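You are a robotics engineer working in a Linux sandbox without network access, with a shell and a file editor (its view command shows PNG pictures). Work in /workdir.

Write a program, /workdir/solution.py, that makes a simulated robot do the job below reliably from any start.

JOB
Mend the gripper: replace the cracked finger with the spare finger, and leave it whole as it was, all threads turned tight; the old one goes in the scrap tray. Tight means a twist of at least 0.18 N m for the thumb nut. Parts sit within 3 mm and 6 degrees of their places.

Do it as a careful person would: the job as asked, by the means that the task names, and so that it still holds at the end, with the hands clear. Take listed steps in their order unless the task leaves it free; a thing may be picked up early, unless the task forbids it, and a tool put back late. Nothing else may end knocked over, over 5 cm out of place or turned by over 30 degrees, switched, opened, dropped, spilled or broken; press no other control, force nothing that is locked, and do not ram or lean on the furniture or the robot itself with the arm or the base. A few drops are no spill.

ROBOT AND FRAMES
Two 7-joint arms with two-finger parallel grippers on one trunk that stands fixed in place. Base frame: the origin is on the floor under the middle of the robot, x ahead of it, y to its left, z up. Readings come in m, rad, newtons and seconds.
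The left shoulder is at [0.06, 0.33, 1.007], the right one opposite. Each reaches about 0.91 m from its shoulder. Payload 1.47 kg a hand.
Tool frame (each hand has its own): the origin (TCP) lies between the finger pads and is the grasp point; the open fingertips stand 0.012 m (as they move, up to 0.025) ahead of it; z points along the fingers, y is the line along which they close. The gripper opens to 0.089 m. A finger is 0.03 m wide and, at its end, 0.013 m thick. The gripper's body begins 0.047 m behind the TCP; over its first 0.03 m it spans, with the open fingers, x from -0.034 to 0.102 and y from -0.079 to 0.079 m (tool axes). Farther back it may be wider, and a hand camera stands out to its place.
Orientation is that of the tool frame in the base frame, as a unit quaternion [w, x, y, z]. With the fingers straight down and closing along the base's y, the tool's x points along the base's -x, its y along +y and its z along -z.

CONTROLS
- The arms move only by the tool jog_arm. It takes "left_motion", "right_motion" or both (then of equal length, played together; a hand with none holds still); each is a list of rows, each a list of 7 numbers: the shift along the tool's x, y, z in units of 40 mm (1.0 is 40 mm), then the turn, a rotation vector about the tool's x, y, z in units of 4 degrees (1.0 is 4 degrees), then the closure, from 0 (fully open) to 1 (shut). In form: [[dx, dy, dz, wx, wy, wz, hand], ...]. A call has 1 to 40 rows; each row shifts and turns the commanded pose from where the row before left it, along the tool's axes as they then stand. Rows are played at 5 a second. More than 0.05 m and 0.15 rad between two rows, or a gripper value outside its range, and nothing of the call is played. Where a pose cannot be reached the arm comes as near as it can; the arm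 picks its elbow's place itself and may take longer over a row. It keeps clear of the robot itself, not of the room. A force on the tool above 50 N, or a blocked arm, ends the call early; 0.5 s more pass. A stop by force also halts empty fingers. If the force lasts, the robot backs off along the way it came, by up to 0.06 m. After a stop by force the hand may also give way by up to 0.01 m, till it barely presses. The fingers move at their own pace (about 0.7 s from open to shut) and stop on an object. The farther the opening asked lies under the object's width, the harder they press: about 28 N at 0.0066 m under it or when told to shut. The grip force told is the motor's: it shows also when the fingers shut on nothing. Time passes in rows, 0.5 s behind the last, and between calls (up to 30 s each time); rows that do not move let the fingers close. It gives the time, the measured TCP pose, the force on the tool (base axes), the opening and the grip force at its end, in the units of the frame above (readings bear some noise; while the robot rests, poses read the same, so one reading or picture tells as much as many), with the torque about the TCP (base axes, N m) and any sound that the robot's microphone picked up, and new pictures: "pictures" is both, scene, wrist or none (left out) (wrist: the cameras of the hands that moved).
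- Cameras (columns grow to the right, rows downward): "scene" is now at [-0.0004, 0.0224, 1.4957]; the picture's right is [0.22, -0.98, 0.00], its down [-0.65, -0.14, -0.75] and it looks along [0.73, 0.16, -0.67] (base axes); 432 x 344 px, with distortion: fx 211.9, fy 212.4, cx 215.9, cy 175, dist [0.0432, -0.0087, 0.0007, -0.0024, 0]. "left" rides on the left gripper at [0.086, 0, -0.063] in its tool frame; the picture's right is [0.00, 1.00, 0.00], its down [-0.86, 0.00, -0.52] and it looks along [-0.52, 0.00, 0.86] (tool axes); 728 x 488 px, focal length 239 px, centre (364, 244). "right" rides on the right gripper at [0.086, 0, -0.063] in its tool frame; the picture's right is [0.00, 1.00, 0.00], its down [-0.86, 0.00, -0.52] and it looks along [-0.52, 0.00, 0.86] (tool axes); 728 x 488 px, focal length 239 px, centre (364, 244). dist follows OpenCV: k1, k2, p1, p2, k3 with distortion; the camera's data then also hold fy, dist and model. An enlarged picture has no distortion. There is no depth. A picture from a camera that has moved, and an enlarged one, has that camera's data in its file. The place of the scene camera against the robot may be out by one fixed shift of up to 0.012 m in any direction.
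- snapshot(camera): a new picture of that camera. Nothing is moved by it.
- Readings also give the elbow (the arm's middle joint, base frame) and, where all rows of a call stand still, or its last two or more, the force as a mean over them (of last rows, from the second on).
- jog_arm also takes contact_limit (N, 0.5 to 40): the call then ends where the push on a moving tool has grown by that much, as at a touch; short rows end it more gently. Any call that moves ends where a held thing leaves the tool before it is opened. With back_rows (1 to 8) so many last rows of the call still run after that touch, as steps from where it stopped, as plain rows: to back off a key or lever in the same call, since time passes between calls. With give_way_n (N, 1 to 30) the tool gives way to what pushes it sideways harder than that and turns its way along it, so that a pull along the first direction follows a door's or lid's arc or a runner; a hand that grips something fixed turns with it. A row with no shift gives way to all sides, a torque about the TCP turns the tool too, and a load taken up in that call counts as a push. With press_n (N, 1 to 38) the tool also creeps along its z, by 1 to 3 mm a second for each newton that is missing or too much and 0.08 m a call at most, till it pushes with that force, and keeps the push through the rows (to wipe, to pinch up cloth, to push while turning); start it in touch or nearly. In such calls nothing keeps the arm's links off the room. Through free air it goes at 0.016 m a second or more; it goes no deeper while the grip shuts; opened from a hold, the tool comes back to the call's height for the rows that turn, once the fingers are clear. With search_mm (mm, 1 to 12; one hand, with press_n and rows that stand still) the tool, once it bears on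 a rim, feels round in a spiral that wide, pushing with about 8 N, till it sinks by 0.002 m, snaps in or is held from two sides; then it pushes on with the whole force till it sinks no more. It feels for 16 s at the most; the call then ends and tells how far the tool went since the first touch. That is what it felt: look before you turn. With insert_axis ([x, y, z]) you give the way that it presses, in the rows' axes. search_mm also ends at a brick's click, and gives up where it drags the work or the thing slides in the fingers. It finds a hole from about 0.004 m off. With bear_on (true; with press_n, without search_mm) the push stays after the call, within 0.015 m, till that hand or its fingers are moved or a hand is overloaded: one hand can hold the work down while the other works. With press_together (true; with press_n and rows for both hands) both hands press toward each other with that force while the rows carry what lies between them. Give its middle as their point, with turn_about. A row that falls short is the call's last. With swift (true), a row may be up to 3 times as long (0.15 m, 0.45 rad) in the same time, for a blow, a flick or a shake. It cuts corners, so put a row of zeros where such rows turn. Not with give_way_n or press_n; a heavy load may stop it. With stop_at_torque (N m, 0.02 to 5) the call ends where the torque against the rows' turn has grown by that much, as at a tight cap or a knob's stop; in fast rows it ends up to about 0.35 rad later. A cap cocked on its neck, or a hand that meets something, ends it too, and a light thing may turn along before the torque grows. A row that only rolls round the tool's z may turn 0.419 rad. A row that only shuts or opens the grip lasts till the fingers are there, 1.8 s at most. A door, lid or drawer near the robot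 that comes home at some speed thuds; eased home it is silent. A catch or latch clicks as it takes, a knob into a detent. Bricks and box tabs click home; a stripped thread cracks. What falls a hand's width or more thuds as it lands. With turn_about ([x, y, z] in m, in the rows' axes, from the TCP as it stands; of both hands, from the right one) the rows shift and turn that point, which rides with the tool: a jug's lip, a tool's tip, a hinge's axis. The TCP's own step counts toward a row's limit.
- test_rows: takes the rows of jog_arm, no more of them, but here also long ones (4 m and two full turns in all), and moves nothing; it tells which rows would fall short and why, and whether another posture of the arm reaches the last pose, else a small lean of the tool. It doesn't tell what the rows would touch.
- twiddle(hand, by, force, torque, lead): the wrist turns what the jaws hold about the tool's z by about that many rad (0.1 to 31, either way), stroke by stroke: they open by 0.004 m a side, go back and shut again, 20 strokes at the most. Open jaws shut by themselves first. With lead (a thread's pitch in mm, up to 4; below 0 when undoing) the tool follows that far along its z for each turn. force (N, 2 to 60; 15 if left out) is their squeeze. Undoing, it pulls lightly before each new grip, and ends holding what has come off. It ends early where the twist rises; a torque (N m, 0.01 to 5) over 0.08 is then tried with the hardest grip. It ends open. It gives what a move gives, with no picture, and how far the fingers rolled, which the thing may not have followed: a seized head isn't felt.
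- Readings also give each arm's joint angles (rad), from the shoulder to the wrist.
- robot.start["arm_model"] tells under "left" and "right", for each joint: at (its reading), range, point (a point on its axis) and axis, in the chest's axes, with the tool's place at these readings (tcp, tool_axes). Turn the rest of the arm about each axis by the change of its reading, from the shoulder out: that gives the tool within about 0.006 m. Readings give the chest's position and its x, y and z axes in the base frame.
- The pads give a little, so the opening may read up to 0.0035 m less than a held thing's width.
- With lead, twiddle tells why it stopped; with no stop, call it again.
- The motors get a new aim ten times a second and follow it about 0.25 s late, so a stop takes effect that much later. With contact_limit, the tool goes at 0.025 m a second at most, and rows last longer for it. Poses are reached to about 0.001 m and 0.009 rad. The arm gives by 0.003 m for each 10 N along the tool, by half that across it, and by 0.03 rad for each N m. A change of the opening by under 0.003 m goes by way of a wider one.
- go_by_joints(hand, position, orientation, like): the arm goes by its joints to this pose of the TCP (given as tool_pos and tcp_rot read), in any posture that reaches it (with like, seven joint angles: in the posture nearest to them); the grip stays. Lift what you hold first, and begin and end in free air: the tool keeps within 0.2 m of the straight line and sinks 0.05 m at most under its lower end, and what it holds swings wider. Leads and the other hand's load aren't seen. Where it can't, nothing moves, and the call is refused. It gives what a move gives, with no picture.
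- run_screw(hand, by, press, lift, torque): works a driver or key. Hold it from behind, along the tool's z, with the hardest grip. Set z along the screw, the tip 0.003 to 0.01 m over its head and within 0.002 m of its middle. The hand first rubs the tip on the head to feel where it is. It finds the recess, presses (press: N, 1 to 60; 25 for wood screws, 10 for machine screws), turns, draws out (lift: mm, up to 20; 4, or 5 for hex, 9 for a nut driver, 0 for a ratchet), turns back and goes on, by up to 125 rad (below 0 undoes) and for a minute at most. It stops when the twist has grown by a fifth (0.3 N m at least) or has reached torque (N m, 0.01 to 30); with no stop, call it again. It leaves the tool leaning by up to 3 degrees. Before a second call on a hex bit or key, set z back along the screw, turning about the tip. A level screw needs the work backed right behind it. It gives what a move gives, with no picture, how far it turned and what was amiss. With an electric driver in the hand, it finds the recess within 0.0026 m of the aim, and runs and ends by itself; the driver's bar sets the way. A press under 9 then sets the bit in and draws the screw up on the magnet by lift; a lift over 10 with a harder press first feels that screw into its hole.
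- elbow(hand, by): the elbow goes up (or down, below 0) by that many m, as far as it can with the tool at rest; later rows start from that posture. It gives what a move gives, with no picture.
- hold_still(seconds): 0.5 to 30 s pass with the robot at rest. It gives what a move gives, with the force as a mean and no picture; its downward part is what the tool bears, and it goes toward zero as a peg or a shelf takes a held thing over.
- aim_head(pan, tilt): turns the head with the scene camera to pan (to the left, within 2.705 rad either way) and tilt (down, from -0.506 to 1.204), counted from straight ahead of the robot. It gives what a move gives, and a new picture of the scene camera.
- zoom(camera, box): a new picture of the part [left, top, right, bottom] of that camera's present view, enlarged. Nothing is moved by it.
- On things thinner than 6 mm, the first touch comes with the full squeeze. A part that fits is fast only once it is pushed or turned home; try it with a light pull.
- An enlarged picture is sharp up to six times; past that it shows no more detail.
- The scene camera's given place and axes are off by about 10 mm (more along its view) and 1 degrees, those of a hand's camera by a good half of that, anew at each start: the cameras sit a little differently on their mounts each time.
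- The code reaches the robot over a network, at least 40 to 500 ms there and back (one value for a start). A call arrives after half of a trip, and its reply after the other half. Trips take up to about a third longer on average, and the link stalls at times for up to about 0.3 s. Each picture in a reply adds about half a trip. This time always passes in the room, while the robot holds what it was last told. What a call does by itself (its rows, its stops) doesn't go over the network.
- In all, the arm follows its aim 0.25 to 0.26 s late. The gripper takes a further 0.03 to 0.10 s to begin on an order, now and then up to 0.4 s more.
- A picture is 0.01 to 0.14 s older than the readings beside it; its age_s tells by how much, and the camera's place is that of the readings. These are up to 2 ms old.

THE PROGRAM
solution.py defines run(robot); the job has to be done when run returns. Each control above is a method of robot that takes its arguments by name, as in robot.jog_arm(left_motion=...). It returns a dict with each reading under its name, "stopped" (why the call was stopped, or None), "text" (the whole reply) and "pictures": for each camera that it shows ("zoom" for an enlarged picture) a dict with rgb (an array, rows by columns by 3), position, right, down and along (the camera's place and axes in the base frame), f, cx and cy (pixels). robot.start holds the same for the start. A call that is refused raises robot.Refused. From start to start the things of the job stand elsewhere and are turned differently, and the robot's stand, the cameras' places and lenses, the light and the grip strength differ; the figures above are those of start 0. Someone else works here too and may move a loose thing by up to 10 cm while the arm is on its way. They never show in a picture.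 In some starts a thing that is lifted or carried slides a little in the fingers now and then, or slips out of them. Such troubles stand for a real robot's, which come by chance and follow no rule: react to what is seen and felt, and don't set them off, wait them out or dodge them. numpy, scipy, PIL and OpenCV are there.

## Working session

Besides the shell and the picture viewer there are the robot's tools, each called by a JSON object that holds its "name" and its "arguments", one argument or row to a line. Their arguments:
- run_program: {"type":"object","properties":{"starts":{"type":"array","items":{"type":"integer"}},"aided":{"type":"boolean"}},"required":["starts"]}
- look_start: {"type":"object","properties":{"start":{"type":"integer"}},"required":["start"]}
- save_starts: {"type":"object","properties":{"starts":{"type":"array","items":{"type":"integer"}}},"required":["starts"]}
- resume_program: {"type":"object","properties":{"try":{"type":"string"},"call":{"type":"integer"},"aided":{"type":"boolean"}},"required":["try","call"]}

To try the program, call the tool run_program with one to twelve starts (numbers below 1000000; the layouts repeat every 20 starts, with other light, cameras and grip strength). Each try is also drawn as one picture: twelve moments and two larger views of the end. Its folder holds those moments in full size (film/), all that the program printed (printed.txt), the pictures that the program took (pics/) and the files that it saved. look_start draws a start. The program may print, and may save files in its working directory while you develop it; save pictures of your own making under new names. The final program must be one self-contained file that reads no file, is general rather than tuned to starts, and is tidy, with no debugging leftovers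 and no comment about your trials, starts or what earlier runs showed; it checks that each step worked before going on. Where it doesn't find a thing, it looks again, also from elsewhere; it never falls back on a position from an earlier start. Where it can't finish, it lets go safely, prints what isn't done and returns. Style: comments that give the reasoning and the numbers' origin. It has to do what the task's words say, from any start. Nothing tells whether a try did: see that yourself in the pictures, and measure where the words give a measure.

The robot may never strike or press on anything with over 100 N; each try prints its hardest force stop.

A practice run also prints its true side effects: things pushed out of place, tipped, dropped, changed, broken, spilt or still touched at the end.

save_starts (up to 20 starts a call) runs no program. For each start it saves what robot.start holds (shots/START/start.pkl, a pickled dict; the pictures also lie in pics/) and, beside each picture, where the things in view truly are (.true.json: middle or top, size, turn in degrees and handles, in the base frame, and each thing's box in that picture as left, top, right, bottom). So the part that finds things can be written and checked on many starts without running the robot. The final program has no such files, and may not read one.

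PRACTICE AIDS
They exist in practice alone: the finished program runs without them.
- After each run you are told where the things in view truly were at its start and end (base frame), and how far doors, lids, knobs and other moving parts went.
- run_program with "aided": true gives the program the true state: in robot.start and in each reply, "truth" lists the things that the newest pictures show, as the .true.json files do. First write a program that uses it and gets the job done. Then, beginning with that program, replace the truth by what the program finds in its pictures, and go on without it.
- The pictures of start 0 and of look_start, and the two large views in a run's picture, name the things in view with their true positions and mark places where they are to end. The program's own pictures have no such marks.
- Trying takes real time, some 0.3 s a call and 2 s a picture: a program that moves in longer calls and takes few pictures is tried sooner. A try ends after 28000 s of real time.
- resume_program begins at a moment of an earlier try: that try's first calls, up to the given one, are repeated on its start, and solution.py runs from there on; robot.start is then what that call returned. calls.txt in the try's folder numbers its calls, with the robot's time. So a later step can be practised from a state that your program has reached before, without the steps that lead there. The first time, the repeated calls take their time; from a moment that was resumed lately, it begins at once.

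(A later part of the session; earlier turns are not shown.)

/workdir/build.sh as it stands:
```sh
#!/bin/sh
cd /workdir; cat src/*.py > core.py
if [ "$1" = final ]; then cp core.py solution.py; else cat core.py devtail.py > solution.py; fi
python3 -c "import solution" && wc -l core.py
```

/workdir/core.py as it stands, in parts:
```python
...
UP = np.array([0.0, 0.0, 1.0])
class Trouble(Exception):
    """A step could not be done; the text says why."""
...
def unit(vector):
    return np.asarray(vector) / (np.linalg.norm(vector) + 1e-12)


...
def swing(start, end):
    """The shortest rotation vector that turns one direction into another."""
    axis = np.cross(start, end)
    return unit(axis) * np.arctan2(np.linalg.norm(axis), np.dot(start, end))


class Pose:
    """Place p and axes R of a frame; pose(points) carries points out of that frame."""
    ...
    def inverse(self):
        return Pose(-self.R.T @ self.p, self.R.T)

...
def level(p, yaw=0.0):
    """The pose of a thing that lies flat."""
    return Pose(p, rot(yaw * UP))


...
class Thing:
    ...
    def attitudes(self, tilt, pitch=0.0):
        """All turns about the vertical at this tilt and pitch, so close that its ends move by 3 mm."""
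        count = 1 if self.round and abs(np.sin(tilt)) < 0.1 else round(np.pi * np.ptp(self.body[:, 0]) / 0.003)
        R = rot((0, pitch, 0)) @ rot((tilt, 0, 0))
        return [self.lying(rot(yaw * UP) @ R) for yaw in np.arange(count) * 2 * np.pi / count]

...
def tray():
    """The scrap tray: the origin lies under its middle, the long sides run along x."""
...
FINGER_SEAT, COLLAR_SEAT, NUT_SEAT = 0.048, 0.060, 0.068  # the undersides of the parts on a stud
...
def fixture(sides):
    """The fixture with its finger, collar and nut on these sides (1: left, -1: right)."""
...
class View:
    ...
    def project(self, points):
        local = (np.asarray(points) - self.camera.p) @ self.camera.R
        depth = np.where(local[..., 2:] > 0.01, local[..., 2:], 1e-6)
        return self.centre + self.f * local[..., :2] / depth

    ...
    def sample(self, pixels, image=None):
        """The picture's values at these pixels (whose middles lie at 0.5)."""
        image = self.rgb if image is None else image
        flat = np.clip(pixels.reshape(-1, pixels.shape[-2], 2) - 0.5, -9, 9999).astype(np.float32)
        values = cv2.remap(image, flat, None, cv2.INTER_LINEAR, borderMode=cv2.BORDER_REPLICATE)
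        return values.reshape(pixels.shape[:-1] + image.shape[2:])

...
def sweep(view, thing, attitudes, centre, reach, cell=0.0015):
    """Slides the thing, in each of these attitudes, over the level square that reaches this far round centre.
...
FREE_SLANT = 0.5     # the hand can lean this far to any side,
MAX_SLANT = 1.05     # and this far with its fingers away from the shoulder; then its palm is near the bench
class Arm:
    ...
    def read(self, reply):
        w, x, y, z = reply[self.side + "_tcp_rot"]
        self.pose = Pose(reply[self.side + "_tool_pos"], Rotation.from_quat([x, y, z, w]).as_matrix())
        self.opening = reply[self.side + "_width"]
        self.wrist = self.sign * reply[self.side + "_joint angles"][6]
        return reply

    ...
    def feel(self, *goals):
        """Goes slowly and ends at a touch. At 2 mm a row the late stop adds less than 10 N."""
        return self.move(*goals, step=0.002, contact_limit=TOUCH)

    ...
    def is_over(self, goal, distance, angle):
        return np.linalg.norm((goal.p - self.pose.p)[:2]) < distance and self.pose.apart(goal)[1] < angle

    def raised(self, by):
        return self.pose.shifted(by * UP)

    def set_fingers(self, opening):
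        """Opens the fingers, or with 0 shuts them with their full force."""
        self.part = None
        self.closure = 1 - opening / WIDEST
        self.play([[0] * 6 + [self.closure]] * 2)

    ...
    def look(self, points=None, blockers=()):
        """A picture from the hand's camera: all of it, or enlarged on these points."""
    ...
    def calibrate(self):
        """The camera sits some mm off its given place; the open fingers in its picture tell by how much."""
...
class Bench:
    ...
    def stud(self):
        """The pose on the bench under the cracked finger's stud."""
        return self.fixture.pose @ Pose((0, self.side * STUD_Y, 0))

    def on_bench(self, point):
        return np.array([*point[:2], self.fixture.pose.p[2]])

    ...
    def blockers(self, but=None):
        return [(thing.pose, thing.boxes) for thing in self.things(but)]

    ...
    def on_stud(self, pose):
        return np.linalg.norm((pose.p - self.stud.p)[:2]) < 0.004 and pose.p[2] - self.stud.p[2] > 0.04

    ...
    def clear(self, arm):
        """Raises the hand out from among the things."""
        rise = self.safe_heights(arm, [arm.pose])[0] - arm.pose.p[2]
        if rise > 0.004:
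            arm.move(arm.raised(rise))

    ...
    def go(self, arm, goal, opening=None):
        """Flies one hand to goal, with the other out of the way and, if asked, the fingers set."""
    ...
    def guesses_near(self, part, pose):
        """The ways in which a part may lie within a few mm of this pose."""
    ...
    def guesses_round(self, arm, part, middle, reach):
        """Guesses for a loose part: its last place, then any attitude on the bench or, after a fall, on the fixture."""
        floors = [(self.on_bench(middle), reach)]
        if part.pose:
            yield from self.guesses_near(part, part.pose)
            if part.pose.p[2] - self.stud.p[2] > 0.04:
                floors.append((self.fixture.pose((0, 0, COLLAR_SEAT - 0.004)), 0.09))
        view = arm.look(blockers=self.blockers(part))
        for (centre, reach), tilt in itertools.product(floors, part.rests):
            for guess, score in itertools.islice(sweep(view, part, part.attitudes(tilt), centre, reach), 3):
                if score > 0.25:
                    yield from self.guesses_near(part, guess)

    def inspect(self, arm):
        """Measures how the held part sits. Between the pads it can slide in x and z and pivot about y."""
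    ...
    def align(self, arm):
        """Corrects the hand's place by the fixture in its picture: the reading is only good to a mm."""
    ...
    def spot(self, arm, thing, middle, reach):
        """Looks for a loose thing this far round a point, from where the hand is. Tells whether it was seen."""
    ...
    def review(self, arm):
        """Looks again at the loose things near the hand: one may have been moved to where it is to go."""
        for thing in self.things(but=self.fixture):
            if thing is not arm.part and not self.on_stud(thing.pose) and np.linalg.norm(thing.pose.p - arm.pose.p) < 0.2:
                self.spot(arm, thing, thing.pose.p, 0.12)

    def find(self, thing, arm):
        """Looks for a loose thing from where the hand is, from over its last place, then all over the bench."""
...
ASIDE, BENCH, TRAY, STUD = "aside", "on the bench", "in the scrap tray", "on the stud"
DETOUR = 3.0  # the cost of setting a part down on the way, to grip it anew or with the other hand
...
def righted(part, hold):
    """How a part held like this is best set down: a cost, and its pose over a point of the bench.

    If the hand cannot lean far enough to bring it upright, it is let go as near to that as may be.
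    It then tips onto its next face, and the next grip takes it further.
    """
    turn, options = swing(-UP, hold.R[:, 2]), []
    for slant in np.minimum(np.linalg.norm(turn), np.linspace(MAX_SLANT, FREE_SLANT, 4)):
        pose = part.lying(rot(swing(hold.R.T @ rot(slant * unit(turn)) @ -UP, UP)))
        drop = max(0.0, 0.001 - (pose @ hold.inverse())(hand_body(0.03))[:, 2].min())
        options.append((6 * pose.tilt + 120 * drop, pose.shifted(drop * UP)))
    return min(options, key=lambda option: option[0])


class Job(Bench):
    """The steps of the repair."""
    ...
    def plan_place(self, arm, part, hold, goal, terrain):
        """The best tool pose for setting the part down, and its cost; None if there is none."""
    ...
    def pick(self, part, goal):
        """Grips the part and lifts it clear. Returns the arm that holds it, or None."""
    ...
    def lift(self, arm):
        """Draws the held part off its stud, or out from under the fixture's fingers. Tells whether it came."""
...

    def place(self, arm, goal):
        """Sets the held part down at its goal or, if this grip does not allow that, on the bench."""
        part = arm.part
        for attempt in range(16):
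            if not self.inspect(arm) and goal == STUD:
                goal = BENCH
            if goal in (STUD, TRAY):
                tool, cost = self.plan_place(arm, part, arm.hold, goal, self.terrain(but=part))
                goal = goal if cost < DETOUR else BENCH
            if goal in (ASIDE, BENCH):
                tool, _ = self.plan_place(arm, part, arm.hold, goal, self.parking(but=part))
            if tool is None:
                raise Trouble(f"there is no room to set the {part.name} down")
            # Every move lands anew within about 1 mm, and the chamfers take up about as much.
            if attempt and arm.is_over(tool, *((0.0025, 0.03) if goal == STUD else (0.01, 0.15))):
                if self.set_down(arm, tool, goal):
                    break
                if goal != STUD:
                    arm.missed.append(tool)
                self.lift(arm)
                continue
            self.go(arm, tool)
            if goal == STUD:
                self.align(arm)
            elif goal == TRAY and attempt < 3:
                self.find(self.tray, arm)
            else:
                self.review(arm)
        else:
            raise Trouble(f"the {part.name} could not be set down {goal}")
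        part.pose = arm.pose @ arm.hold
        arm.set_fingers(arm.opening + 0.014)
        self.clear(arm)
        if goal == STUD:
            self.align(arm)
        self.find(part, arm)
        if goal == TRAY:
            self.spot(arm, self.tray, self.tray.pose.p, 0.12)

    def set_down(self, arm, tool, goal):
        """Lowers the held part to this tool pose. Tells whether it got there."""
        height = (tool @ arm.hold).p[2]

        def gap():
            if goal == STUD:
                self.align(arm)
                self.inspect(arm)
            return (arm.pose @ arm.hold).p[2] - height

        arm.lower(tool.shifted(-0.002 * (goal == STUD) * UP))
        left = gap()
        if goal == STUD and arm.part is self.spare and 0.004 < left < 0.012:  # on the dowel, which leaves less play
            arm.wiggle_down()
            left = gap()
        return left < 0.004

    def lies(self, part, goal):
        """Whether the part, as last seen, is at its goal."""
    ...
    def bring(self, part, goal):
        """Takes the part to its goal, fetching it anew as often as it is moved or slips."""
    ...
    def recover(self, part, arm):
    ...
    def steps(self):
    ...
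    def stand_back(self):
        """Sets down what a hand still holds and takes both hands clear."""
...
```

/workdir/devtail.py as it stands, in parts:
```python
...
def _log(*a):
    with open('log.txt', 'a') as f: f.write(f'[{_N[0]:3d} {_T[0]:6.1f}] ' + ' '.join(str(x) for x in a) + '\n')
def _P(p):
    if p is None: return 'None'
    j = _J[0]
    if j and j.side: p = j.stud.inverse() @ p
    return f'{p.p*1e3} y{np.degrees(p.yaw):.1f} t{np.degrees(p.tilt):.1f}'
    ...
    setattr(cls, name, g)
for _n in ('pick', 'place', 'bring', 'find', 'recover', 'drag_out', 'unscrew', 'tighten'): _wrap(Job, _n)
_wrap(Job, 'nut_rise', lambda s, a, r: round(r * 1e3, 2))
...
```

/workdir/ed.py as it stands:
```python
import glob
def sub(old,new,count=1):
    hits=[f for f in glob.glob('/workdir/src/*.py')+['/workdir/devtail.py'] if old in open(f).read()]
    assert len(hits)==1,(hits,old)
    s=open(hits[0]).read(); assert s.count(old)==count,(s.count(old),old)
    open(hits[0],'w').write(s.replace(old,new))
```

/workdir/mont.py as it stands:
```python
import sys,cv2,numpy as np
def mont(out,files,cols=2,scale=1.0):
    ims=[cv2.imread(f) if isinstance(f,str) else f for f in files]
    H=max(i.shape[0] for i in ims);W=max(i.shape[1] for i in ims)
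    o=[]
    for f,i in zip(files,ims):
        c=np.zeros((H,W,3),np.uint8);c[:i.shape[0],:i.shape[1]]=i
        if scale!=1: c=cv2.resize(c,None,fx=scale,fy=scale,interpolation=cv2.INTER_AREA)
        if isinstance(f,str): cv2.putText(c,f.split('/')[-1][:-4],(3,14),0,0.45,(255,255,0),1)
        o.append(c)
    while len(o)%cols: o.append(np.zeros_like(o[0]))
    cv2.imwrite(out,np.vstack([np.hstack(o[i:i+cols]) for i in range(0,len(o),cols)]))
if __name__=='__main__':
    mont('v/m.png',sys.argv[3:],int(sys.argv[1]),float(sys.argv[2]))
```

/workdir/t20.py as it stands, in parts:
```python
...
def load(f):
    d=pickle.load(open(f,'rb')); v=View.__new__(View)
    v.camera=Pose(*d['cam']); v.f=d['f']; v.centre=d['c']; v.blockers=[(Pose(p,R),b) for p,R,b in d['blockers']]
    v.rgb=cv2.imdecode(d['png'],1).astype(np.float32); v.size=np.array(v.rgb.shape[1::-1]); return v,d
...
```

View /workdir/v/m.png

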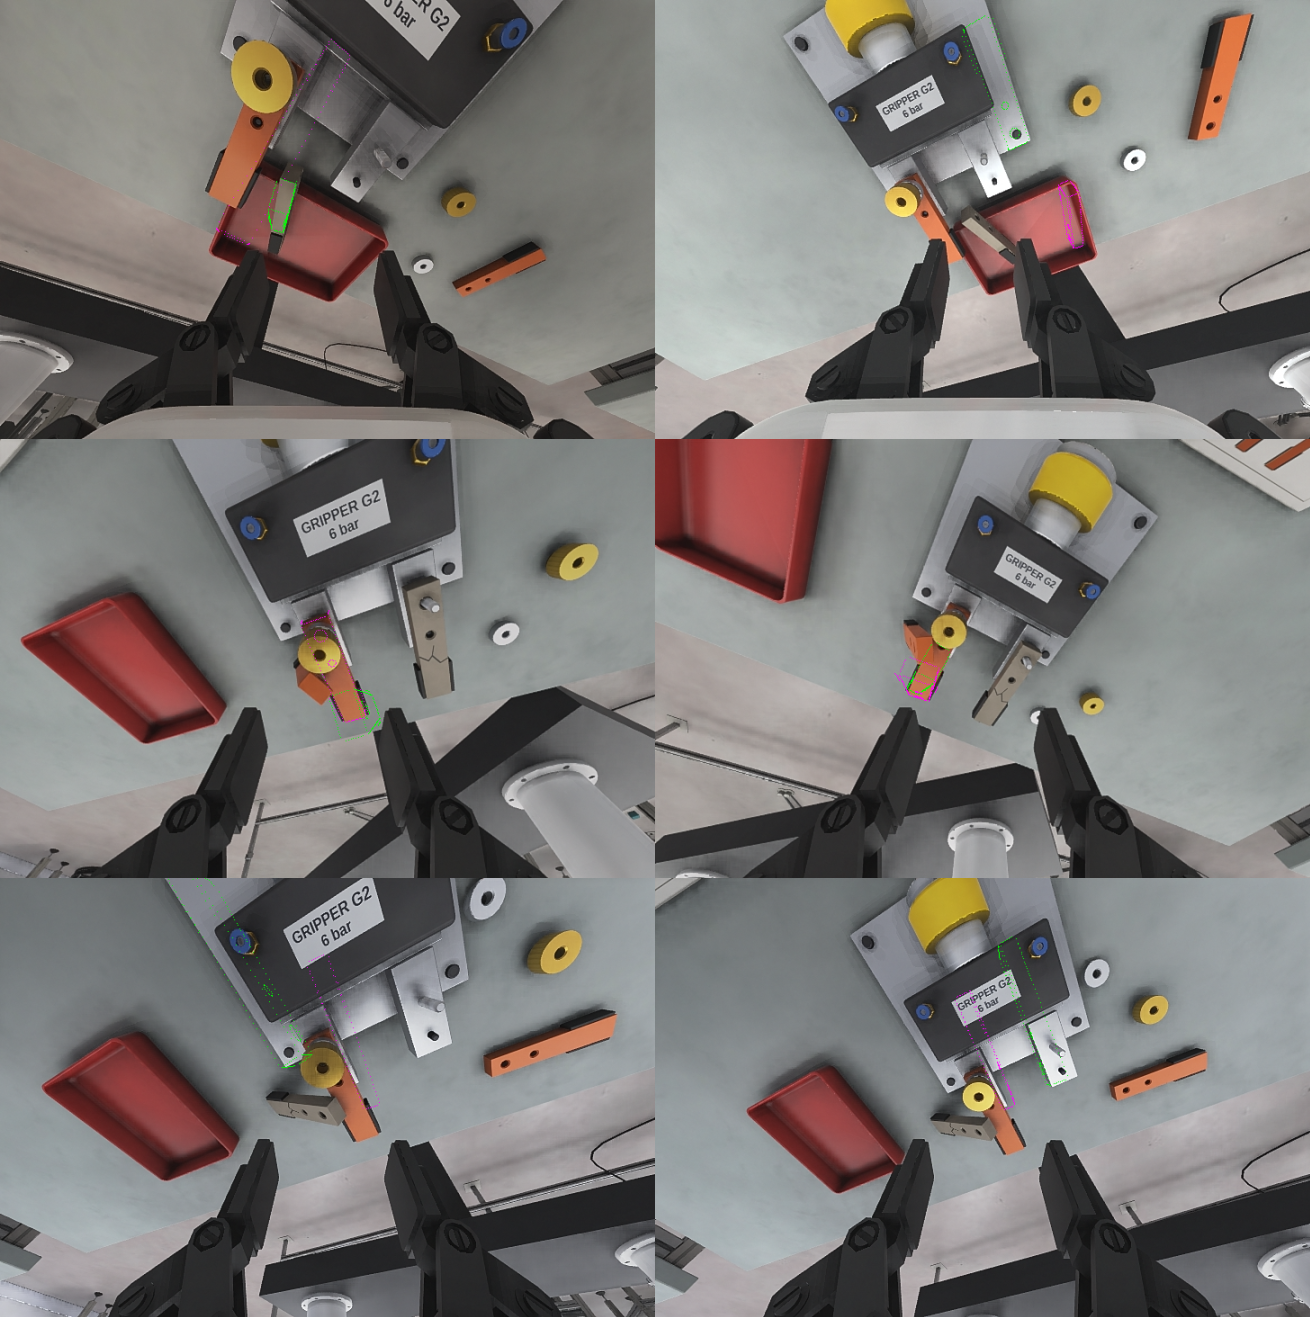

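```bash
cd /workdir && cat > t21.py <<'E'
import re,glob
for d in sorted(glob.glob('runs/0*')):
    try: L=open(d+'/log.txt').read().split('\n')
    except: continue
    for i,l in enumerate(L):
        if '> recover' in l and not any('DROP' in x for x in L[max(0,i-6):i]):
            print(d[5:],l[:50].strip())
            js=[x for x in L[max(0,i-14):i] if ' jog ' in x][-3:]
            for x in js: print('     ',re.sub(r' +',' ',re.sub(r' q \[[^]]*\]','',x))[:150])
E
python3 t21.py; grep -c SLID <(python3 summ.py runs/024_* runs/029_*)
```

```text
014_start14 [213  631.0] > recover thumb nut
      [209 625.2] jog r ri=2 [-117.1 -203. 27. ] y10.4 t0.3 F [-0.1 0. -0.4] Tz 0.02 w 26.0 27.0 j3 0.0 j7 0.0 
      [210 627.3] jog r ri=7 co=6 [-117. -204.4 40. ] y10.4 t0.3 F [-0.9 -0.5 -0.6] Tz -0.01 w 26.0 28.3 j3 0.0 j7 0.0 
      [212 629.8] jog r ri=15 [ -78.7 -133.5 61.8] y7.2 t0.3 F [0.1 0.4 0.4] Tz 0.03 w 0.0 21.0 j3 0.0 j7 0.2 stopped in row 7 (right hand): the held thing 
014_start35 [ 61  268.1] > recover cracked finger
      [ 58 262.7] jog l le=24 co=6 [-27.2 0.5 76. ] y-0.2 t1.5 F [-0.3 0.3 0.5] Tz 0.02 w 36.8 0.0 j3 0.1 j7 0.5 
      [ 59 264.1] jog l le=2 [-27.3 0.5 76. ] y-0.2 t1.5 F [-0.3 0.5 -0.2] Tz 0.0 w 20.2 27.9 j3 0.1 j7 0.5 
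      [ 60 267.0] jog l le=17 co=6 [-26.5 0. 93.6] y-0.2 t1.5 F [-0.1 -0.2 0. ] Tz -0.03 w 0.0 22.2 j3 0.1 j7 0.5 stopped in row 12 (left hand): the held th
024_start15 [ 54  247.7] > recover thumb nut left
      [ 47 235.7] jog l le=4 co=6 [ 0.6 -1.7 105.2] y120.4 t179.7 F [0 0 0] w 25.2 
      [ 49 242.1] jog l le=25 [ -0.1 -101.7 59. ] y-32.1 t179.4 F [ 0 0 -1] w 25.2 
      [ 53 246.5] jog l le=19 co=6 [ 1.1 -105.6 41.5] y-32.0 t179.6 F [0 0 1] w 0.1 stopped in row 12 (left hand): the held thing left the tool
024_start15 [104  333.2] > recover thumb nut right
      [101 327.5] jog r ri=2 [ 32.2 -126.2 28.4] y5.8 t179.8 F [ 0 -1 1] w 24.8 
      [102 329.1] jog r ri=5 co=6 [ 32.8 -126.8 37.8] y5.8 t179.8 F [-1 0 -1] w 24.8 
      [104 333.2] jog r ri=13 [ -4.9 -108. 44.8] y36.4 t125.5 F [0 0 0] w 0.0 
027_start2 [ 93  350.1] > recover cracked finger left
      [ 90 344.5] jog l le=2 [ 12.5 274.4 30.4] y0.1 t179.6 F [0 0 1] w 19.8 
      [ 91 346.4] jog l le=5 co=6 [ 13.5 273.8 37.6] y0.1 t179.6 F [0 0 0] w 19.8 
      [ 92 348.7] jog l le=15 [ -4.4 193.5 64.5] y-6.3 t179.6 F [ 0 -2 1] w 0.0 stopped in row 7 (left hand): the held thing left the tool
030_start103 [208  445.6] > recover thumb nut right
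      [204 441.0] jog r ri=2 [-37.4 -49.1 35.9] y91.7 t168.4 F [-1 0 -1] w 25.6 
      [205 442.6] jog r ri=5 co=6 [-36.6 -49.2 44.1] y91.7 t168.4 F [ 0 1 -1] w 25.6 
      [207 444.6] jog r ri=17 [-34.7 -38.3 109.1] y76.4 t168.3 F [1 1 0] w 0.0 stopped in row 7 (right hand): the held thing left the tool
030_start109 [ 83  303.1] > recover cracked finger left
      [ 80 296.7] jog l le=23 co=6 [-28.1 0.4 76.4] y0.0 t179.7 F [0 1 0] w 35.9 
      [ 81 298.1] jog l le=2 [-28.5 0.3 76.6] y0.0 t179.8 F [ 0 -2 0] w 19.8 
      [ 82 302.0] jog l le=17 co=6 [-28.1 1.6 105.4] y0.0 t179.7 F [-1 0 0] w 0.0 stopped in row 17 (left hand): the held thing left the tool
030_start109 [154  406.8] > recover spare finger right
      [151 403.1] jog r ri=2 [ 59.5 -213.9 26.4] y95.8 t179.9 F [0 0 0] w 20.0 
      [152 404.6] jog r ri=5 co=6 [ 58.8 -213.5 34.8] y95.8 t179.9 F [1 0 0] w 20.0 
      [154 406.8] jog r ri=6 [ 27.9 -137.7 55.9] y61.8 t179.6 F [0 0 0] w 0.0 
030_start111 [144  413.3] > recover spare finger right
      [140 407.9] jog r ri=2 [-115.8 -79.5 28.1] y-17.2 t180.0 F [0 1 0] w 19.9 
      [141 409.6] jog r ri=5 co=6 [-116.2 -78.2 34.1] y-17.2 t179.8 F [-1 0 0] w 19.9 
      [143 412.1] jog r ri=10 [-59.9 -29.7 98.8] y-6.0 t179.6 F [0 0 1] w 0.0 stopped in row 9 (right hand): the held thing left the tool
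1
```

```bash
cd /workdir && cat > t22.py <<'E'
import pickle,glob,numpy as np,cv2
from core import *
np.set_printoptions(precision=2,suppress=True,linewidth=200)
exec(open('t20.py').read().split('ims=[]')[0].split('linewidth=200)')[1])
def hsv(c): return cv2.cvtColor(np.float32(c)[None,None]/255,cv2.COLOR_RGB2HSV)[0,0]
def warm(c): return np.log(c[0]/c[2])
for d in sorted(glob.glob('runs/02[4679]_*')+glob.glob('runs/030_*')):
    for f in sorted(glob.glob(d+'/sweep0[01]*.pkl')):
        D=pickle.load(open(f,'rb'))
        if D['name']=='scrap tray':
            v,D=load(f); fx=v.blockers[1][0]; old=v.blockers[4][0]
            S=lambda P: np.median(v.sample(v.project(P)[None])[0],axis=0)
            o=S(old([(x,y,0.012) for x in (-0.034,-0.042,-0.065,-0.077) for y in (-0.005,0.005)]))
            b=S(fx([(x,y,0) for x in (-0.02,0.03,0.08) for y in (-0.12,0.12,-0.14)]))
            pl=S(fx([(x,y,0.0075) for x in (0.03,0.05,0.11) for y in (-0.078,0.078)]))
            bd=S(fx([(x,y,0.056) for x in (0.04,0.045) for y in (-0.04,0.04,0)]))
            print(d[5:].ljust(13),'old',hsv(o),'bench',hsv(b),'plate',hsv(pl),'body',hsv(bd),'warm',np.array([warm(c) for c in (o,b,pl,bd)]))
            break
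E
python3 t22.py
```

```text
024_start10   old [31.42  0.23  0.63] bench [45.62  0.06  0.6 ] plate [3.54 0.05 0.59] body [13.74  0.07  0.26] warm [0.26 0.06 0.05 0.07]
024_start13   old [23.65  0.15  0.51] bench [220.7    0.02   0.54] plate [252.86   0.07   0.61] body [286.19   0.03   0.25] warm [ 0.16 -0.02 -0.06 -0.01]
024_start15   old [33.58  0.18  0.56] bench [101.58   0.02   0.57] plate [270.64   0.02   0.56] body [6.4  0.03 0.25] warm [ 0.2   0.01 -0.01  0.03]
024_start16   old [35.94  0.15  0.53] bench [159.22   0.04   0.5 ] plate [225.84   0.05   0.52] body [326.36   0.01   0.21] warm [ 0.16 -0.02 -0.05  0.  ]
024_start3    old [24.67  0.11  0.53] bench [211.72   0.07   0.58] plate [233.49   0.09   0.61] body [254.76   0.06   0.24] warm [ 0.12 -0.07 -0.09 -0.05]
024_start5    old [48.65  0.06  0.57] bench [198.89   0.11   0.58] plate [215.68   0.15   0.6 ] body [213.3    0.12   0.24] warm [ 0.06 -0.12 -0.16 -0.13]
024_start6    old [29.41  0.18  0.57] bench [87.03  0.03  0.55] plate [296.17   0.03   0.52] body [348.22   0.04   0.21] warm [ 0.2   0.02 -0.    0.03]
024_start7    old [28.74  0.1   0.54] bench [205.1    0.08   0.6 ] plate [225.97   0.1    0.64] body [235.98   0.07   0.27] warm [ 0.11 -0.08 -0.11 -0.07]
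026_start0    old [44.37  0.15  0.54] bench [152.48   0.05   0.59] plate [201.49   0.05   0.55] body [172.45   0.01   0.24] warm [ 0.16 -0.03 -0.05 -0.  ]
026_start1    old [25.65  0.14  0.53] bench [225.     0.03   0.57] plate [248.31   0.07   0.58] body [271.33   0.04   0.24] warm [ 0.15 -0.03 -0.07 -0.02]
026_start11   old [29.68  0.17  0.38] bench [153.75   0.04   0.39] plate [245.17   0.04   0.41] body [275.74   0.03   0.15] warm [ 0.19 -0.02 -0.04 -0.01]
026_start12   old [27.73  0.19  0.56] bench [9.41 0.02 0.53] plate [294.26   0.04   0.52] body [339.19   0.06   0.26] warm [ 0.21  0.02 -0.    0.04]
026_start2    old [29.31  0.18  0.6 ] bench [43.57  0.02  0.6 ] plate [293.55   0.02   0.57] body [343.83   0.04   0.25] warm [ 0.2   0.02 -0.    0.03]
026_start4    old [37.68  0.12  0.5 ] bench [178.35   0.06   0.54] plate [215.76   0.08   0.54] body [233.24   0.06   0.2 ] warm [ 0.13 -0.06 -0.08 -0.06]
026_start8    old [40.92  0.14  0.56] bench [146.22   0.07   0.57] plate [207.24   0.06   0.56] body [212.75   0.03   0.22] warm [ 0.15 -0.03 -0.06 -0.03]
026_start9    old [37.45  0.12  0.53] bench [195.83   0.06   0.54] plate [224.62   0.09   0.53] body [236.88   0.04   0.22] warm [ 0.12 -0.06 -0.09 -0.04]
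027_start1    old [25.89  0.14  0.54] bench [209.15   0.03   0.57] plate [248.7    0.07   0.58] body [267.07   0.04   0.24] warm [ 0.15 -0.03 -0.06 -0.02]
027_start12   old [27.97  0.18  0.56] bench [26.01  0.03  0.54] plate [294.46   0.04   0.52] body [339.5    0.05   0.26] warm [ 0.2   0.03 -0.    0.03]
027_start16   old [35.42  0.15  0.53] bench [176.1    0.03   0.5 ] plate [227.94   0.05   0.52] body [187.02   0.01   0.22] warm [ 0.16 -0.03 -0.05 -0.01]
027_start2    old [30.36  0.18  0.6 ] bench [60.    0.03  0.6 ] plate [291.81   0.02   0.57] body [353.6    0.03   0.24] warm [ 0.2   0.03 -0.    0.03]
027_start8    old [43.37  0.14  0.56] bench [148.88   0.05   0.56] plate [205.69   0.06   0.56] body [211.48   0.04   0.22] warm [ 0.15 -0.02 -0.06 -0.04]
027_start9    old [37.25  0.12  0.54] bench [184.59   0.04   0.53] plate [223.05   0.08   0.53] body [257.36   0.05   0.22] warm [ 0.13 -0.04 -0.08 -0.04]
029_start100  old [36.81  0.16  0.47] bench [155.01   0.02   0.49] plate [238.6    0.04   0.46] body [268.     0.03   0.19] warm [ 0.17 -0.01 -0.04 -0.02]
029_start101  old [30.42  0.22  0.41] bench [43.35  0.05  0.42] plate [347.09   0.04   0.42] body [13.35  0.08  0.18] warm [0.25 0.05 0.03 0.08]
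029_start102  old [26.83  0.16  0.42] bench [189.06   0.03   0.46] plate [249.14   0.06   0.48] body [282.7    0.03   0.24] warm [ 0.18 -0.03 -0.05 -0.01]
029_start103  old [38.3   0.12  0.51] bench [188.6    0.05   0.53] plate [212.13   0.08   0.54] body [223.83   0.04   0.23] warm [ 0.13 -0.05 -0.08 -0.04]
029_start104  old [28.8   0.15  0.46] bench [198.46   0.05   0.5 ] plate [235.31   0.07   0.51] body [242.59   0.04   0.22] warm [ 0.16 -0.05 -0.07 -0.04]
029_start105  old [40.22  0.15  0.6 ] bench [132.94   0.03   0.58] plate [214.98   0.04   0.57] body [248.37   0.02   0.23] warm [ 0.17 -0.01 -0.04 -0.01]
029_start106  old [34.17  0.18  0.72] bench [90.45  0.04  0.71] plate [349.72   0.01   0.69] body [7.02 0.03 0.29] warm [0.2  0.02 0.01 0.03]
029_start107  old [51.4   0.07  0.47] bench [196.09   0.11   0.55] plate [213.82   0.13   0.63] body [207.85   0.1    0.27] warm [ 0.07 -0.11 -0.14 -0.11]
030_start103  old [40.51  0.12  0.52] bench [185.61   0.04   0.53] plate [212.16   0.08   0.53] body [207.06   0.04   0.23] warm [ 0.13 -0.04 -0.08 -0.04]
030_start105  old [41.39  0.15  0.6 ] bench [135.85   0.04   0.6 ] plate [200.25   0.04   0.58] body [241.49   0.02   0.23] warm [ 0.17 -0.01 -0.04 -0.02]
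030_start108  old [7.27 0.04 0.55] bench [211.09   0.12   0.6 ] plate [227.73   0.15   0.63] body [233.5    0.12   0.27] warm [ 0.04 -0.13 -0.16 -0.13]
030_start109  old [41.62  0.14  0.62] bench [153.21   0.04   0.59] plate [212.9    0.05   0.6 ] body [253.38   0.02   0.25] warm [ 0.15 -0.03 -0.05 -0.01]
030_start111  old [58.7  0.1  0.5] bench [173.47   0.08   0.55] plate [197.94   0.1    0.54] body [197.3    0.09   0.24] warm [ 0.11 -0.08 -0.11 -0.1 ]
030_start113  old [32.27  0.16  0.48] bench [180.     0.01   0.53] plate [234.27   0.04   0.53] body [0.36 0.01 0.21] warm [ 0.17 -0.01 -0.04  0.01]
030_start115  old [37.05  0.16  0.6 ] bench [154.19   0.04   0.63] plate [218.96   0.04   0.61] body [216.41   0.03   0.26] warm [ 0.17 -0.02 -0.04 -0.03]
030_start116  old [30.85  0.24  0.64] bench [49.09  0.08  0.57] plate [14.56  0.06  0.59] body [22.21  0.11  0.25] warm [0.27 0.08 0.07 0.12]
```

```bash
cd /workdir && cat > t23.py <<'E'
import pickle,glob,numpy as np,cv2
from core import *
np.set_printoptions(precision=2,suppress=True,linewidth=200)
exec(open('t20.py').read().split('ims=[]')[0].split('linewidth=200)')[1])
def hsv(c): return cv2.cvtColor(np.float32(c)[None,None]/255,cv2.COLOR_RGB2HSV)[0,0]
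A=[]
for d in sorted(glob.glob('runs/02[4679]_*')+glob.glob('runs/030_*')):
    for f in sorted(glob.glob(d+'/sweep0[01]*.pkl')):
        D=pickle.load(open(f,'rb'))
        if D['name']=='scrap tray':
            v,D=load(f); fx=v.blockers[1][0]; old=v.blockers[4][0]
            palm=np.median(v.rgb[-20:,250:480].reshape(-1,3),axis=0); g=palm.mean()/palm
            S=lambda P: np.median(v.sample(v.project(P)[None])[0],axis=0)*g
            o=S(old([(x,y,0.012) for x in (-0.034,-0.042,-0.065,-0.077) for y in (-0.005,0.005)]))
            b=S(fx([(x,y,0) for x in (-0.02,0.03,0.08) for y in (-0.12,0.12,-0.14)]))
            pl=S(fx([(x,y,0.0075) for x in (0.03,0.05,0.11) for y in (-0.078,0.078)]))
            bd=S(fx([(x,y,0.056) for x in (0.04,0.045) for y in (-0.04,0.04,0)]))
            A.append(np.r_[palm,hsv(o),hsv(b),hsv(pl),hsv(bd)])
            break
A=np.array(A); print(A.min(0)); print(A.max(0)); print(np.median(A,0))
E
python3 t23.py
```

```text
[ 37.    36.    37.    31.58   0.11   0.37  98.41   0.01   0.39 203.88   0.02   0.41   5.59   0.     0.15]
[214.   211.   207.    41.35   0.17   0.71 201.06   0.07   0.71 242.61   0.09   0.7  344.62   0.07   0.29]
[128.   125.5  124.5   36.99   0.15   0.55 157.03   0.04   0.55 222.74   0.04   0.56 226.57   0.02   0.23]
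```

```bash
cd /workdir && cat > t24.py <<'E'
import glob,numpy as np,cv2,pickle
np.set_printoptions(precision=3,suppress=True,linewidth=200)
# how steady is the palm's colour through a run?
D=[]
for d in sorted(glob.glob('runs/029_*')+glob.glob('runs/030_*')):
    for s in ('left','right'):
        P=np.array([cv2.imread(f)[-20:,250:480].reshape(-1,3).mean(0) for f in sorted(glob.glob(d+f'/pics/*_{s}.png'))])
        w=np.log(P[:,2]/P[:,0]); print(d[5:],s,P[0].round(0),f'first {w[0]:.3f} all {w.min():.3f}..{w.max():.3f} n={len(w)}')
E
python3 t24.py
```

```text
029_start100 left [147. 146. 148.] first 0.005 all 0.005..0.044 n=6
029_start100 right [196. 193. 192.] first -0.018 all -0.018..-0.018 n=1
029_start101 left [153. 157. 165.] first 0.077 all 0.062..0.096 n=8
029_start101 right [202. 196. 185.] first -0.089 all -0.089..-0.089 n=1
029_start102 left [184. 182. 186.] first 0.011 all 0.011..0.028 n=5
029_start102 right [188. 185. 189.] first 0.001 all -0.010..0.038 n=8
029_start103 left [190. 188. 185.] first -0.027 all -0.044..-0.027 n=6
029_start103 right [162. 161. 161.] first -0.008 all -0.013..-0.008 n=2
029_start104 left [191. 191. 196.] first 0.027 all -0.009..0.027 n=5
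029_start104 right [176. 174. 175.] first -0.006 all -0.019..-0.006 n=6
029_start105 left [181. 182. 179.] first -0.010 all -0.010..0.020 n=8
029_start105 right [137. 137. 137.] first 0.002 all 0.002..0.002 n=1
029_start106 left [181. 186. 190.] first 0.050 all 0.023..0.050 n=8
029_start106 right [166. 166. 166.] first 0.003 all 0.003..0.003 n=1
029_start107 left [174. 170. 163.] first -0.068 all -0.068..-0.068 n=1
029_start107 right [136. 132. 128.] first -0.064 all -0.073..-0.020 n=6
030_start103 left [190. 188. 185.] first -0.027 all -0.041..-0.003 n=9
030_start103 right [162. 161. 161.] first -0.008 all -0.008..0.012 n=3
030_start105 left [181. 182. 179.] first -0.010 all -0.010..0.075 n=9
030_start105 right [137. 137. 137.] first 0.002 all 0.002..0.002 n=1
030_start108 left [190. 180. 177.] first -0.068 all -0.115..-0.068 n=6
030_start108 right [187. 182. 178.] first -0.048 all -0.162..-0.048 n=3
030_start109 left [175. 178. 178.] first 0.022 all -0.006..0.042 n=10
030_start109 right [182. 187. 188.] first 0.030 all 0.011..0.050 n=5
030_start111 left [198. 197. 185.] first -0.065 all -0.065..-0.040 n=6
030_start111 right [156. 158. 159.] first 0.019 all 0.002..0.048 n=8
030_start113 left [140. 142. 147.] first 0.049 all 0.049..0.147 n=3
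030_start113 right [160. 161. 166.] first 0.041 all -0.014..0.041 n=6
030_start115 left [229. 230. 230.] first 0.003 all -0.016..0.012 n=18
030_start115 right [162. 168. 174.] first 0.074 all 0.054..0.083 n=8
030_start116 left [150. 159. 172.] first 0.141 all 0.141..0.141 n=1
030_start116 right [197. 200. 206.] first 0.047 all 0.047..0.126 n=8
```

```bash
cd /workdir && python3 - <<'E'
from ed import sub
sub('''        """Guesses for a loose part: its last place, then any attitude on the bench or, after a fall, on the fixture."""
        floors = [(self.on_bench(middle), reach)]
        if part.pose:
            yield from self.guesses_near(part, part.pose)
            if part.pose.p[2] - self.stud.p[2] > 0.04:
                floors.append((self.fixture.pose((0, 0, COLLAR_SEAT - 0.004)), 0.09))
        view = arm.look(blockers=self.blockers(part))
        for (centre, reach), tilt in itertools.product(floors, part.rests):
            for guess, score in itertools.islice(sweep(view, part, part.attitudes(tilt), centre, reach), 3):
''','''        """Guesses for a loose part: its last place, then any attitude on the bench.

        One that fell from higher than the tray may also lie on the fixture or, if it is long, lean on something.
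        """
        searches = [(self.on_bench(middle), reach, 0)]
        if part.pose:
            yield from self.guesses_near(part, part.pose)
            if part.pose.p[2] - self.stud.p[2] > self.tray.height:
                searches.append((self.fixture.pose((0, 0, COLLAR_SEAT - 0.004)), 0.09, 0))
                pitches = () if part.round else (0.4, -0.4, 0.8, -0.8)
                searches += [(self.on_bench(part.pose(part.middle)), 0.1, pitch) for pitch in pitches]
        view = arm.look(blockers=self.blockers(part))
        for (centre, reach, pitch), tilt in itertools.product(searches, part.rests):
            for guess, score in itertools.islice(sweep(view, part, part.attitudes(tilt, pitch), centre, reach), 3):
''')
sub('''    turn, options = swing(-UP, hold.R[:, 2]), []
    for slant in np.minimum(np.linalg.norm(turn), np.linspace(MAX_SLANT, FREE_SLANT, 4)):
''','''    turn, options = swing(-UP, hold.R[:, 2]), []
    most = FREE_SLANT if unit(turn)[1] > 0.7 else MAX_SLANT  # it cannot lean far to its camera's side
    for slant in np.minimum(np.linalg.norm(turn), np.linspace(most, FREE_SLANT, 4)):
''')
old=open('src/70_job.py').read(); a=old.index('    def place(self, arm, goal):'); b=old.index('    def set_down(self')
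new='''    def place(self, arm, goal):
        """Sets the held part down, lets go of it, and looks how it lies."""
        part = arm.part
        if not (self.deliver(arm, goal) or goal in (STUD, TRAY) and self.deliver(arm, BENCH)):
            arm.missed.append(arm.pose)  # this grip serves for no place: the part goes straight down
            arm.feel(arm.raised(self.stud.p[2] - (arm.pose @ arm.hold)(part.body)[:, 2].min()))
        part.pose = arm.pose @ arm.hold
        arm.set_fingers(arm.opening + 0.014)
        self.clear(arm)
        if self.on_stud(part.pose):
            self.align(arm)
        self.find(part, arm)
        if goal == TRAY:
            self.spot(arm, self.tray, self.tray.pose.p, 0.12)

    def deliver(self, arm, goal):
        """Carries the held part to its goal and lowers it there. Tells whether this grip allowed that."""
        part = arm.part
        for attempt in range(14):
            seen, exact = self.inspect(arm), goal in (STUD, TRAY)
            tool, cost = self.plan_place(arm, part, arm.hold, goal, (self.terrain if exact else self.parking)(but=part))
            if tool is None or (exact and cost >= DETOUR) or (goal == STUD and not seen):
                break
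            # Every move lands anew within about 1 mm, and the chamfers take up about as much.
            if attempt and arm.is_over(tool, *((0.0025, 0.03) if goal == STUD else (0.01, 0.15))):
                if self.set_down(arm, tool, goal):
                    return True
                if goal != STUD:
                    arm.missed.append(tool)
                self.lift(arm)
                continue
            self.go(arm, tool)
            if goal == STUD:
                self.align(arm)
            elif goal == TRAY and attempt < 3:
                self.find(self.tray, arm)
            else:
                self.review(arm)
        return False

'''
open('src/70_job.py','w').write(old[:a]+new+old[b:])
E
sed -i "s/for _n in ('pick', 'place', /for _n in ('pick', 'place', 'deliver', /" devtail.py
cat > exp_lean.py <<'E'

# fingers dropped over the sound finger or the tray's rim, each followed by the program's own recovery
def _run(robot):
    job = Job(robot)
    for arm in job.arms: arm.calibrate()
    rng = np.random.default_rng(int(abs(job.arms[0].mount.p[0]) * 1e7) + SEED)
    try:
        for name, step in job.steps()[:3]: step()
    except Trouble as why: _log('FAIL early', why); return
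    parts = [job.old, job.spare]
    for trial in range(TRIALS):
        if not parts: break
        part = parts[0] if rng.random() < 0.7 or trial == 0 else parts[-1]; arm = None
        try:
            for _ in range(4): arm = arm or job.pick(part, TRAY if part is job.old else STUD)
            if not arm: raise Trouble('no pick')
            if part is job.spare: at = level(job.stud((rng.uniform(-0.03, 0.01), rng.uniform(-0.04, 0), 0.02)), job.stud.yaw + rng.uniform(-0.4, 0.4))
            elif rng.random() < 0.5: at = level(job.stud((rng.uniform(-0.02, 0.02), rng.uniform(0.02, 0.11), 0.02)), job.stud.yaw + rng.uniform(-0.3, 0.3))
            else:
                t = job.tray.pose.p; u = unit((job.stud.p - t) * (1, 1, 0)); yaw = job.stud.yaw + rng.uniform(-0.5, 0.5)
                at = level(t + u * rng.uniform(0.04, 0.07), yaw) @ Pose((0.036, 0, 0.02))
            job.go(arm, at @ arm.hold.inverse())
            _log('DROP', part.name, _P(arm.pose @ arm.hold)); t0 = _N[0]
            arm.set_fingers(arm.opening + 0.012); arm.set_fingers(0); job.recover(part, arm)
            at = _P(part.pose); job.bring(part, BENCH)
            _log('RESULT ok', part.name, at, t0, _N[0] - t0)
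        except Slipped as why:
            _log('RESULT slipped', why); job.recover(part, why.arm)
        except Trouble as why:
            _log('RESULT FAIL', why, _P(part.pose)); parts.remove(part)
            for a in job.arms:
                if a.part: a.set_fingers(0.06)
    job.stand_back()
SEED, TRIALS = 1, 5
E
./build.sh; cat core.py devtail.py exp_lean.py > solution.py; python3 -c "import solution"
```

```text
1531 core.py
```

{"name": "run_program", "arguments": {
  "starts": [100,102,115,107,105,116]
}}

```text
start 100: the program ran to its end; ended at 807 s after 437 calls; force stops 0; side effects: gr worn was dropped, not set down; picture: runs/031_start100/film.png
truly, at the start (base frame, m): orange finger middle [0.621, 0.136, 0.794], turned -90.0 degrees; clamp collar middle [0.657, 0.136, 0.804], turned -90.0 degrees; spare finger middle [0.54, -0.102, 0.746], turned -169.0 degrees; clamp collar middle [0.657, 0.064, 0.804], turned -90.0 degrees; thumb nut middle [0.657, 0.136, 0.817], turned -90.0 degrees; thumb nut middle [0.657, 0.064, 0.817], turned -90.0 degrees; cracked finger middle [0.621, 0.064, 0.794], turned -90.0 degrees; scrap tray top [0.66, 0.34, 0.744], turned 90.0 degrees; scrap tray middle [0.66, 0.34, 0.754], turned -90.0 degrees
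truly, at the end (base frame, m): orange finger middle [0.62, 0.136, 0.794], turned -91.0 degrees; spare finger middle [0.576, -0.141, 0.746], turned -132.0 degrees; clamp collar middle [0.598, -0.001, 0.744], turned 171.0 degrees; thumb nut middle [0.657, 0.136, 0.817], turned -90.0 degrees; thumb nut middle [0.638, -0.062, 0.749], turned 168.0 degrees; cracked finger middle [0.605, 0.087, 0.756], turned -180.0 degrees; scrap tray top [0.66, 0.34, 0.744], turned 90.0 degrees; scrap tray middle [0.66, 0.34, 0.754], turned -90.0 degrees

start 102: the program ran to its end; ended at 946 s after 538 calls; force stops 0; side effects: none; picture: runs/031_start102/film.png
truly, at the start (base frame, m): orange finger middle [0.62, 0.036, 0.794], turned -90.0 degrees; clamp collar middle [0.657, 0.036, 0.804], turned -90.0 degrees; spare finger middle [0.603, -0.207, 0.746], turned 105.0 degrees; clamp collar middle [0.657, -0.036, 0.804], turned -90.0 degrees; thumb nut middle [0.657, 0.036, 0.817], turned -90.0 degrees; thumb nut middle [0.657, -0.036, 0.817], turned -90.0 degrees; cracked finger middle [0.621, -0.036, 0.794], turned -90.0 degrees; scrap tray top [0.66, 0.24, 0.744], turned 90.0 degrees; scrap tray middle [0.66, 0.24, 0.754], turned -90.0 degrees
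truly, at the end (base frame, m): orange finger middle [0.62, 0.036, 0.794], turned -90.0 degrees; clamp collar middle [0.657, 0.036, 0.804], turned -90.0 degrees; spare finger middle [0.603, -0.207, 0.746], turned 105.0 degrees; clamp collar middle [0.578, -0.119, 0.744], turned -94.0 degrees; thumb nut middle [0.657, 0.036, 0.817], turned -90.0 degrees; thumb nut middle [0.718, -0.16, 0.749], turned -6.0 degrees; cracked finger middle [0.558, 0.101, 0.746], turned -69.0 degrees; scrap tray top [0.66, 0.24, 0.744], turned 90.0 degrees; scrap tray middle [0.66, 0.24, 0.754], turned -90.0 degrees
Searching, as the cracked finger slipped out.
Searching, as the cracked finger slipped out.

start 115: the program ran to its end; ended at 939 s after 612 calls; force stops 0; side effects: gr worn was dropped, not set down; picture: runs/031_start115/film.png
truly, at the start (base frame, m): orange finger middle [0.62, 0.136, 0.794], turned -90.0 degrees; clamp collar middle [0.657, 0.136, 0.804], turned -90.0 degrees; spare finger middle [0.621, -0.16, 0.746], turned 76.0 degrees; clamp collar middle [0.657, 0.064, 0.804], turned -90.0 degrees; thumb nut middle [0.657, 0.136, 0.817], turned -90.0 degrees; thumb nut middle [0.657, 0.064, 0.817], turned -90.0 degrees; cracked finger middle [0.62, 0.064, 0.794], turned -90.0 degrees; scrap tray top [0.538, 0.062, 0.744], turned 1.0 degrees; scrap tray middle [0.538, 0.062, 0.754], turned -179.0 degrees
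truly, at the end (base frame, m): orange finger middle [0.62, 0.136, 0.794], turned -90.0 degrees; clamp collar middle [0.657, 0.136, 0.804], turned -90.0 degrees; spare finger middle [0.621, -0.16, 0.746], turned 76.0 degrees; clamp collar middle [0.657, -0.02, 0.744], turned 172.0 degrees; thumb nut middle [0.657, 0.136, 0.817], turned -90.0 degrees; thumb nut middle [0.617, -0.078, 0.749], turned 168.0 degrees; cracked finger middle [0.64, 0.091, 0.764], turned 87.0 degrees; scrap tray top [0.538, 0.062, 0.744], turned 1.0 degrees; scrap tray middle [0.538, 0.062, 0.754], turned -179.0 degrees; leaflet middle [1.04, 0.011, 0.873], turned -83.0 degrees

start 107: the program ran to its end; ended at 847 s after 705 calls; force stops 0; side effects: none; picture: runs/031_start107/film.png
truly, at the start (base frame, m): orange finger middle [0.62, 0.036, 0.794], turned -90.0 degrees; clamp collar middle [0.657, 0.036, 0.804], turned -90.0 degrees; spare finger middle [0.616, -0.16, 0.746], turned -157.0 degrees; clamp collar middle [0.657, -0.036, 0.804], turned -90.0 degrees; thumb nut middle [0.657, 0.036, 0.817], turned -90.0 degrees; thumb nut middle [0.657, -0.036, 0.817], turned -90.0 degrees; cracked finger middle [0.621, -0.036, 0.794], turned -90.0 degrees; scrap tray top [0.572, 0.096, 0.744], turned 169.0 degrees; scrap tray middle [0.572, 0.096, 0.754], turned -11.0 degrees
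truly, at the end (base frame, m): orange finger middle [0.62, 0.036, 0.794], turned -90.0 degrees; clamp collar middle [0.657, 0.036, 0.804], turned -90.0 degrees; spare finger middle [0.598, -0.16, 0.746], turned -73.0 degrees; thumb nut middle [0.657, 0.036, 0.817], turned -90.0 degrees; thumb nut middle [0.716, -0.162, 0.749], turned -104.0 degrees; cracked finger middle [0.715, 0.138, 0.746], turned 103.0 degrees; scrap tray top [0.572, 0.097, 0.744], turned 169.0 degrees

start 105: the program ran to its end; ended at 1008 s after 564 calls; force stops 0; side effects: none; picture: runs/031_start105/film.png
truly, at the start (base frame, m): orange finger middle [0.413, 0.464, 0.794], turned -45.0 degrees; clamp collar middle [0.439, 0.49, 0.804], turned -45.0 degrees; spare finger middle [0.643, 0.377, 0.746], turned -144.0 degrees; clamp collar middle [0.49, 0.439, 0.804], turned -45.0 degrees; thumb nut middle [0.439, 0.49, 0.817], turned -45.0 degrees; thumb nut middle [0.49, 0.439, 0.817], turned -45.0 degrees; cracked finger middle [0.464, 0.413, 0.794], turned -45.0 degrees; scrap tray top [0.379, 0.396, 0.744], turned -134.0 degrees; scrap tray middle [0.379, 0.396, 0.754], turned 46.0 degrees; leaflet middle [0.667, 0.721, 0.873], turned -53.0 degrees
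truly, at the end (base frame, m): orange finger middle [0.413, 0.464, 0.794], turned -45.0 degrees; clamp collar middle [0.439, 0.49, 0.804], turned -45.0 degrees; spare finger middle [0.618, 0.252, 0.746], turned -31.0 degrees; clamp collar middle [0.478, 0.309, 0.744], turned -85.0 degrees; thumb nut middle [0.439, 0.49, 0.817], turned -45.0 degrees; thumb nut middle [0.562, 0.338, 0.749], turned -124.0 degrees; cracked finger middle [0.425, 0.402, 0.77], turned 100.0 degrees; scrap tray top [0.385, 0.4, 0.744], turned -132.0 degrees; scrap tray middle [0.385, 0.4, 0.754], turned 48.0 degrees

start 116: the program ran to its end; ended at 584 s after 255 calls; force stops 0; side effects: gr worn was dropped, not set down; picture: runs/031_start116/film.png
truly, at the start (base frame, m): orange finger middle [0.464, -0.413, 0.794], turned -135.0 degrees; clamp collar middle [0.49, -0.439, 0.804], turned -135.0 degrees; spare finger middle [0.425, -0.362, 0.746], turned 147.0 degrees; clamp collar middle [0.439, -0.49, 0.804], turned -135.0 degrees; thumb nut middle [0.49, -0.439, 0.817], turned -135.0 degrees; thumb nut middle [0.439, -0.49, 0.817], turned -135.0 degrees; cracked finger middle [0.413, -0.464, 0.794], turned -135.0 degrees; scrap tray top [0.636, -0.297, 0.744], turned 45.0 degrees
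truly, at the end (base frame, m): orange finger middle [0.464, -0.413, 0.794], turned -135.0 degrees; clamp collar middle [0.49, -0.439, 0.804], turned -135.0 degrees; spare finger middle [0.309, -0.648, 0.746], turned 38.0 degrees; clamp collar middle [0.325, -0.492, 0.744], turned -120.0 degrees; thumb nut middle [0.49, -0.439, 0.817], turned -135.0 degrees; thumb nut middle [0.354, -0.579, 0.749], turned -152.0 degrees; cracked finger middle [0.459, -0.435, 0.752], turned 53.0 degrees; scrap tray top [0.636, -0.297, 0.744], turned 45.0 degrees; scrap tray middle [0.636, -0.297, 0.754], turned -135.0 degrees
```

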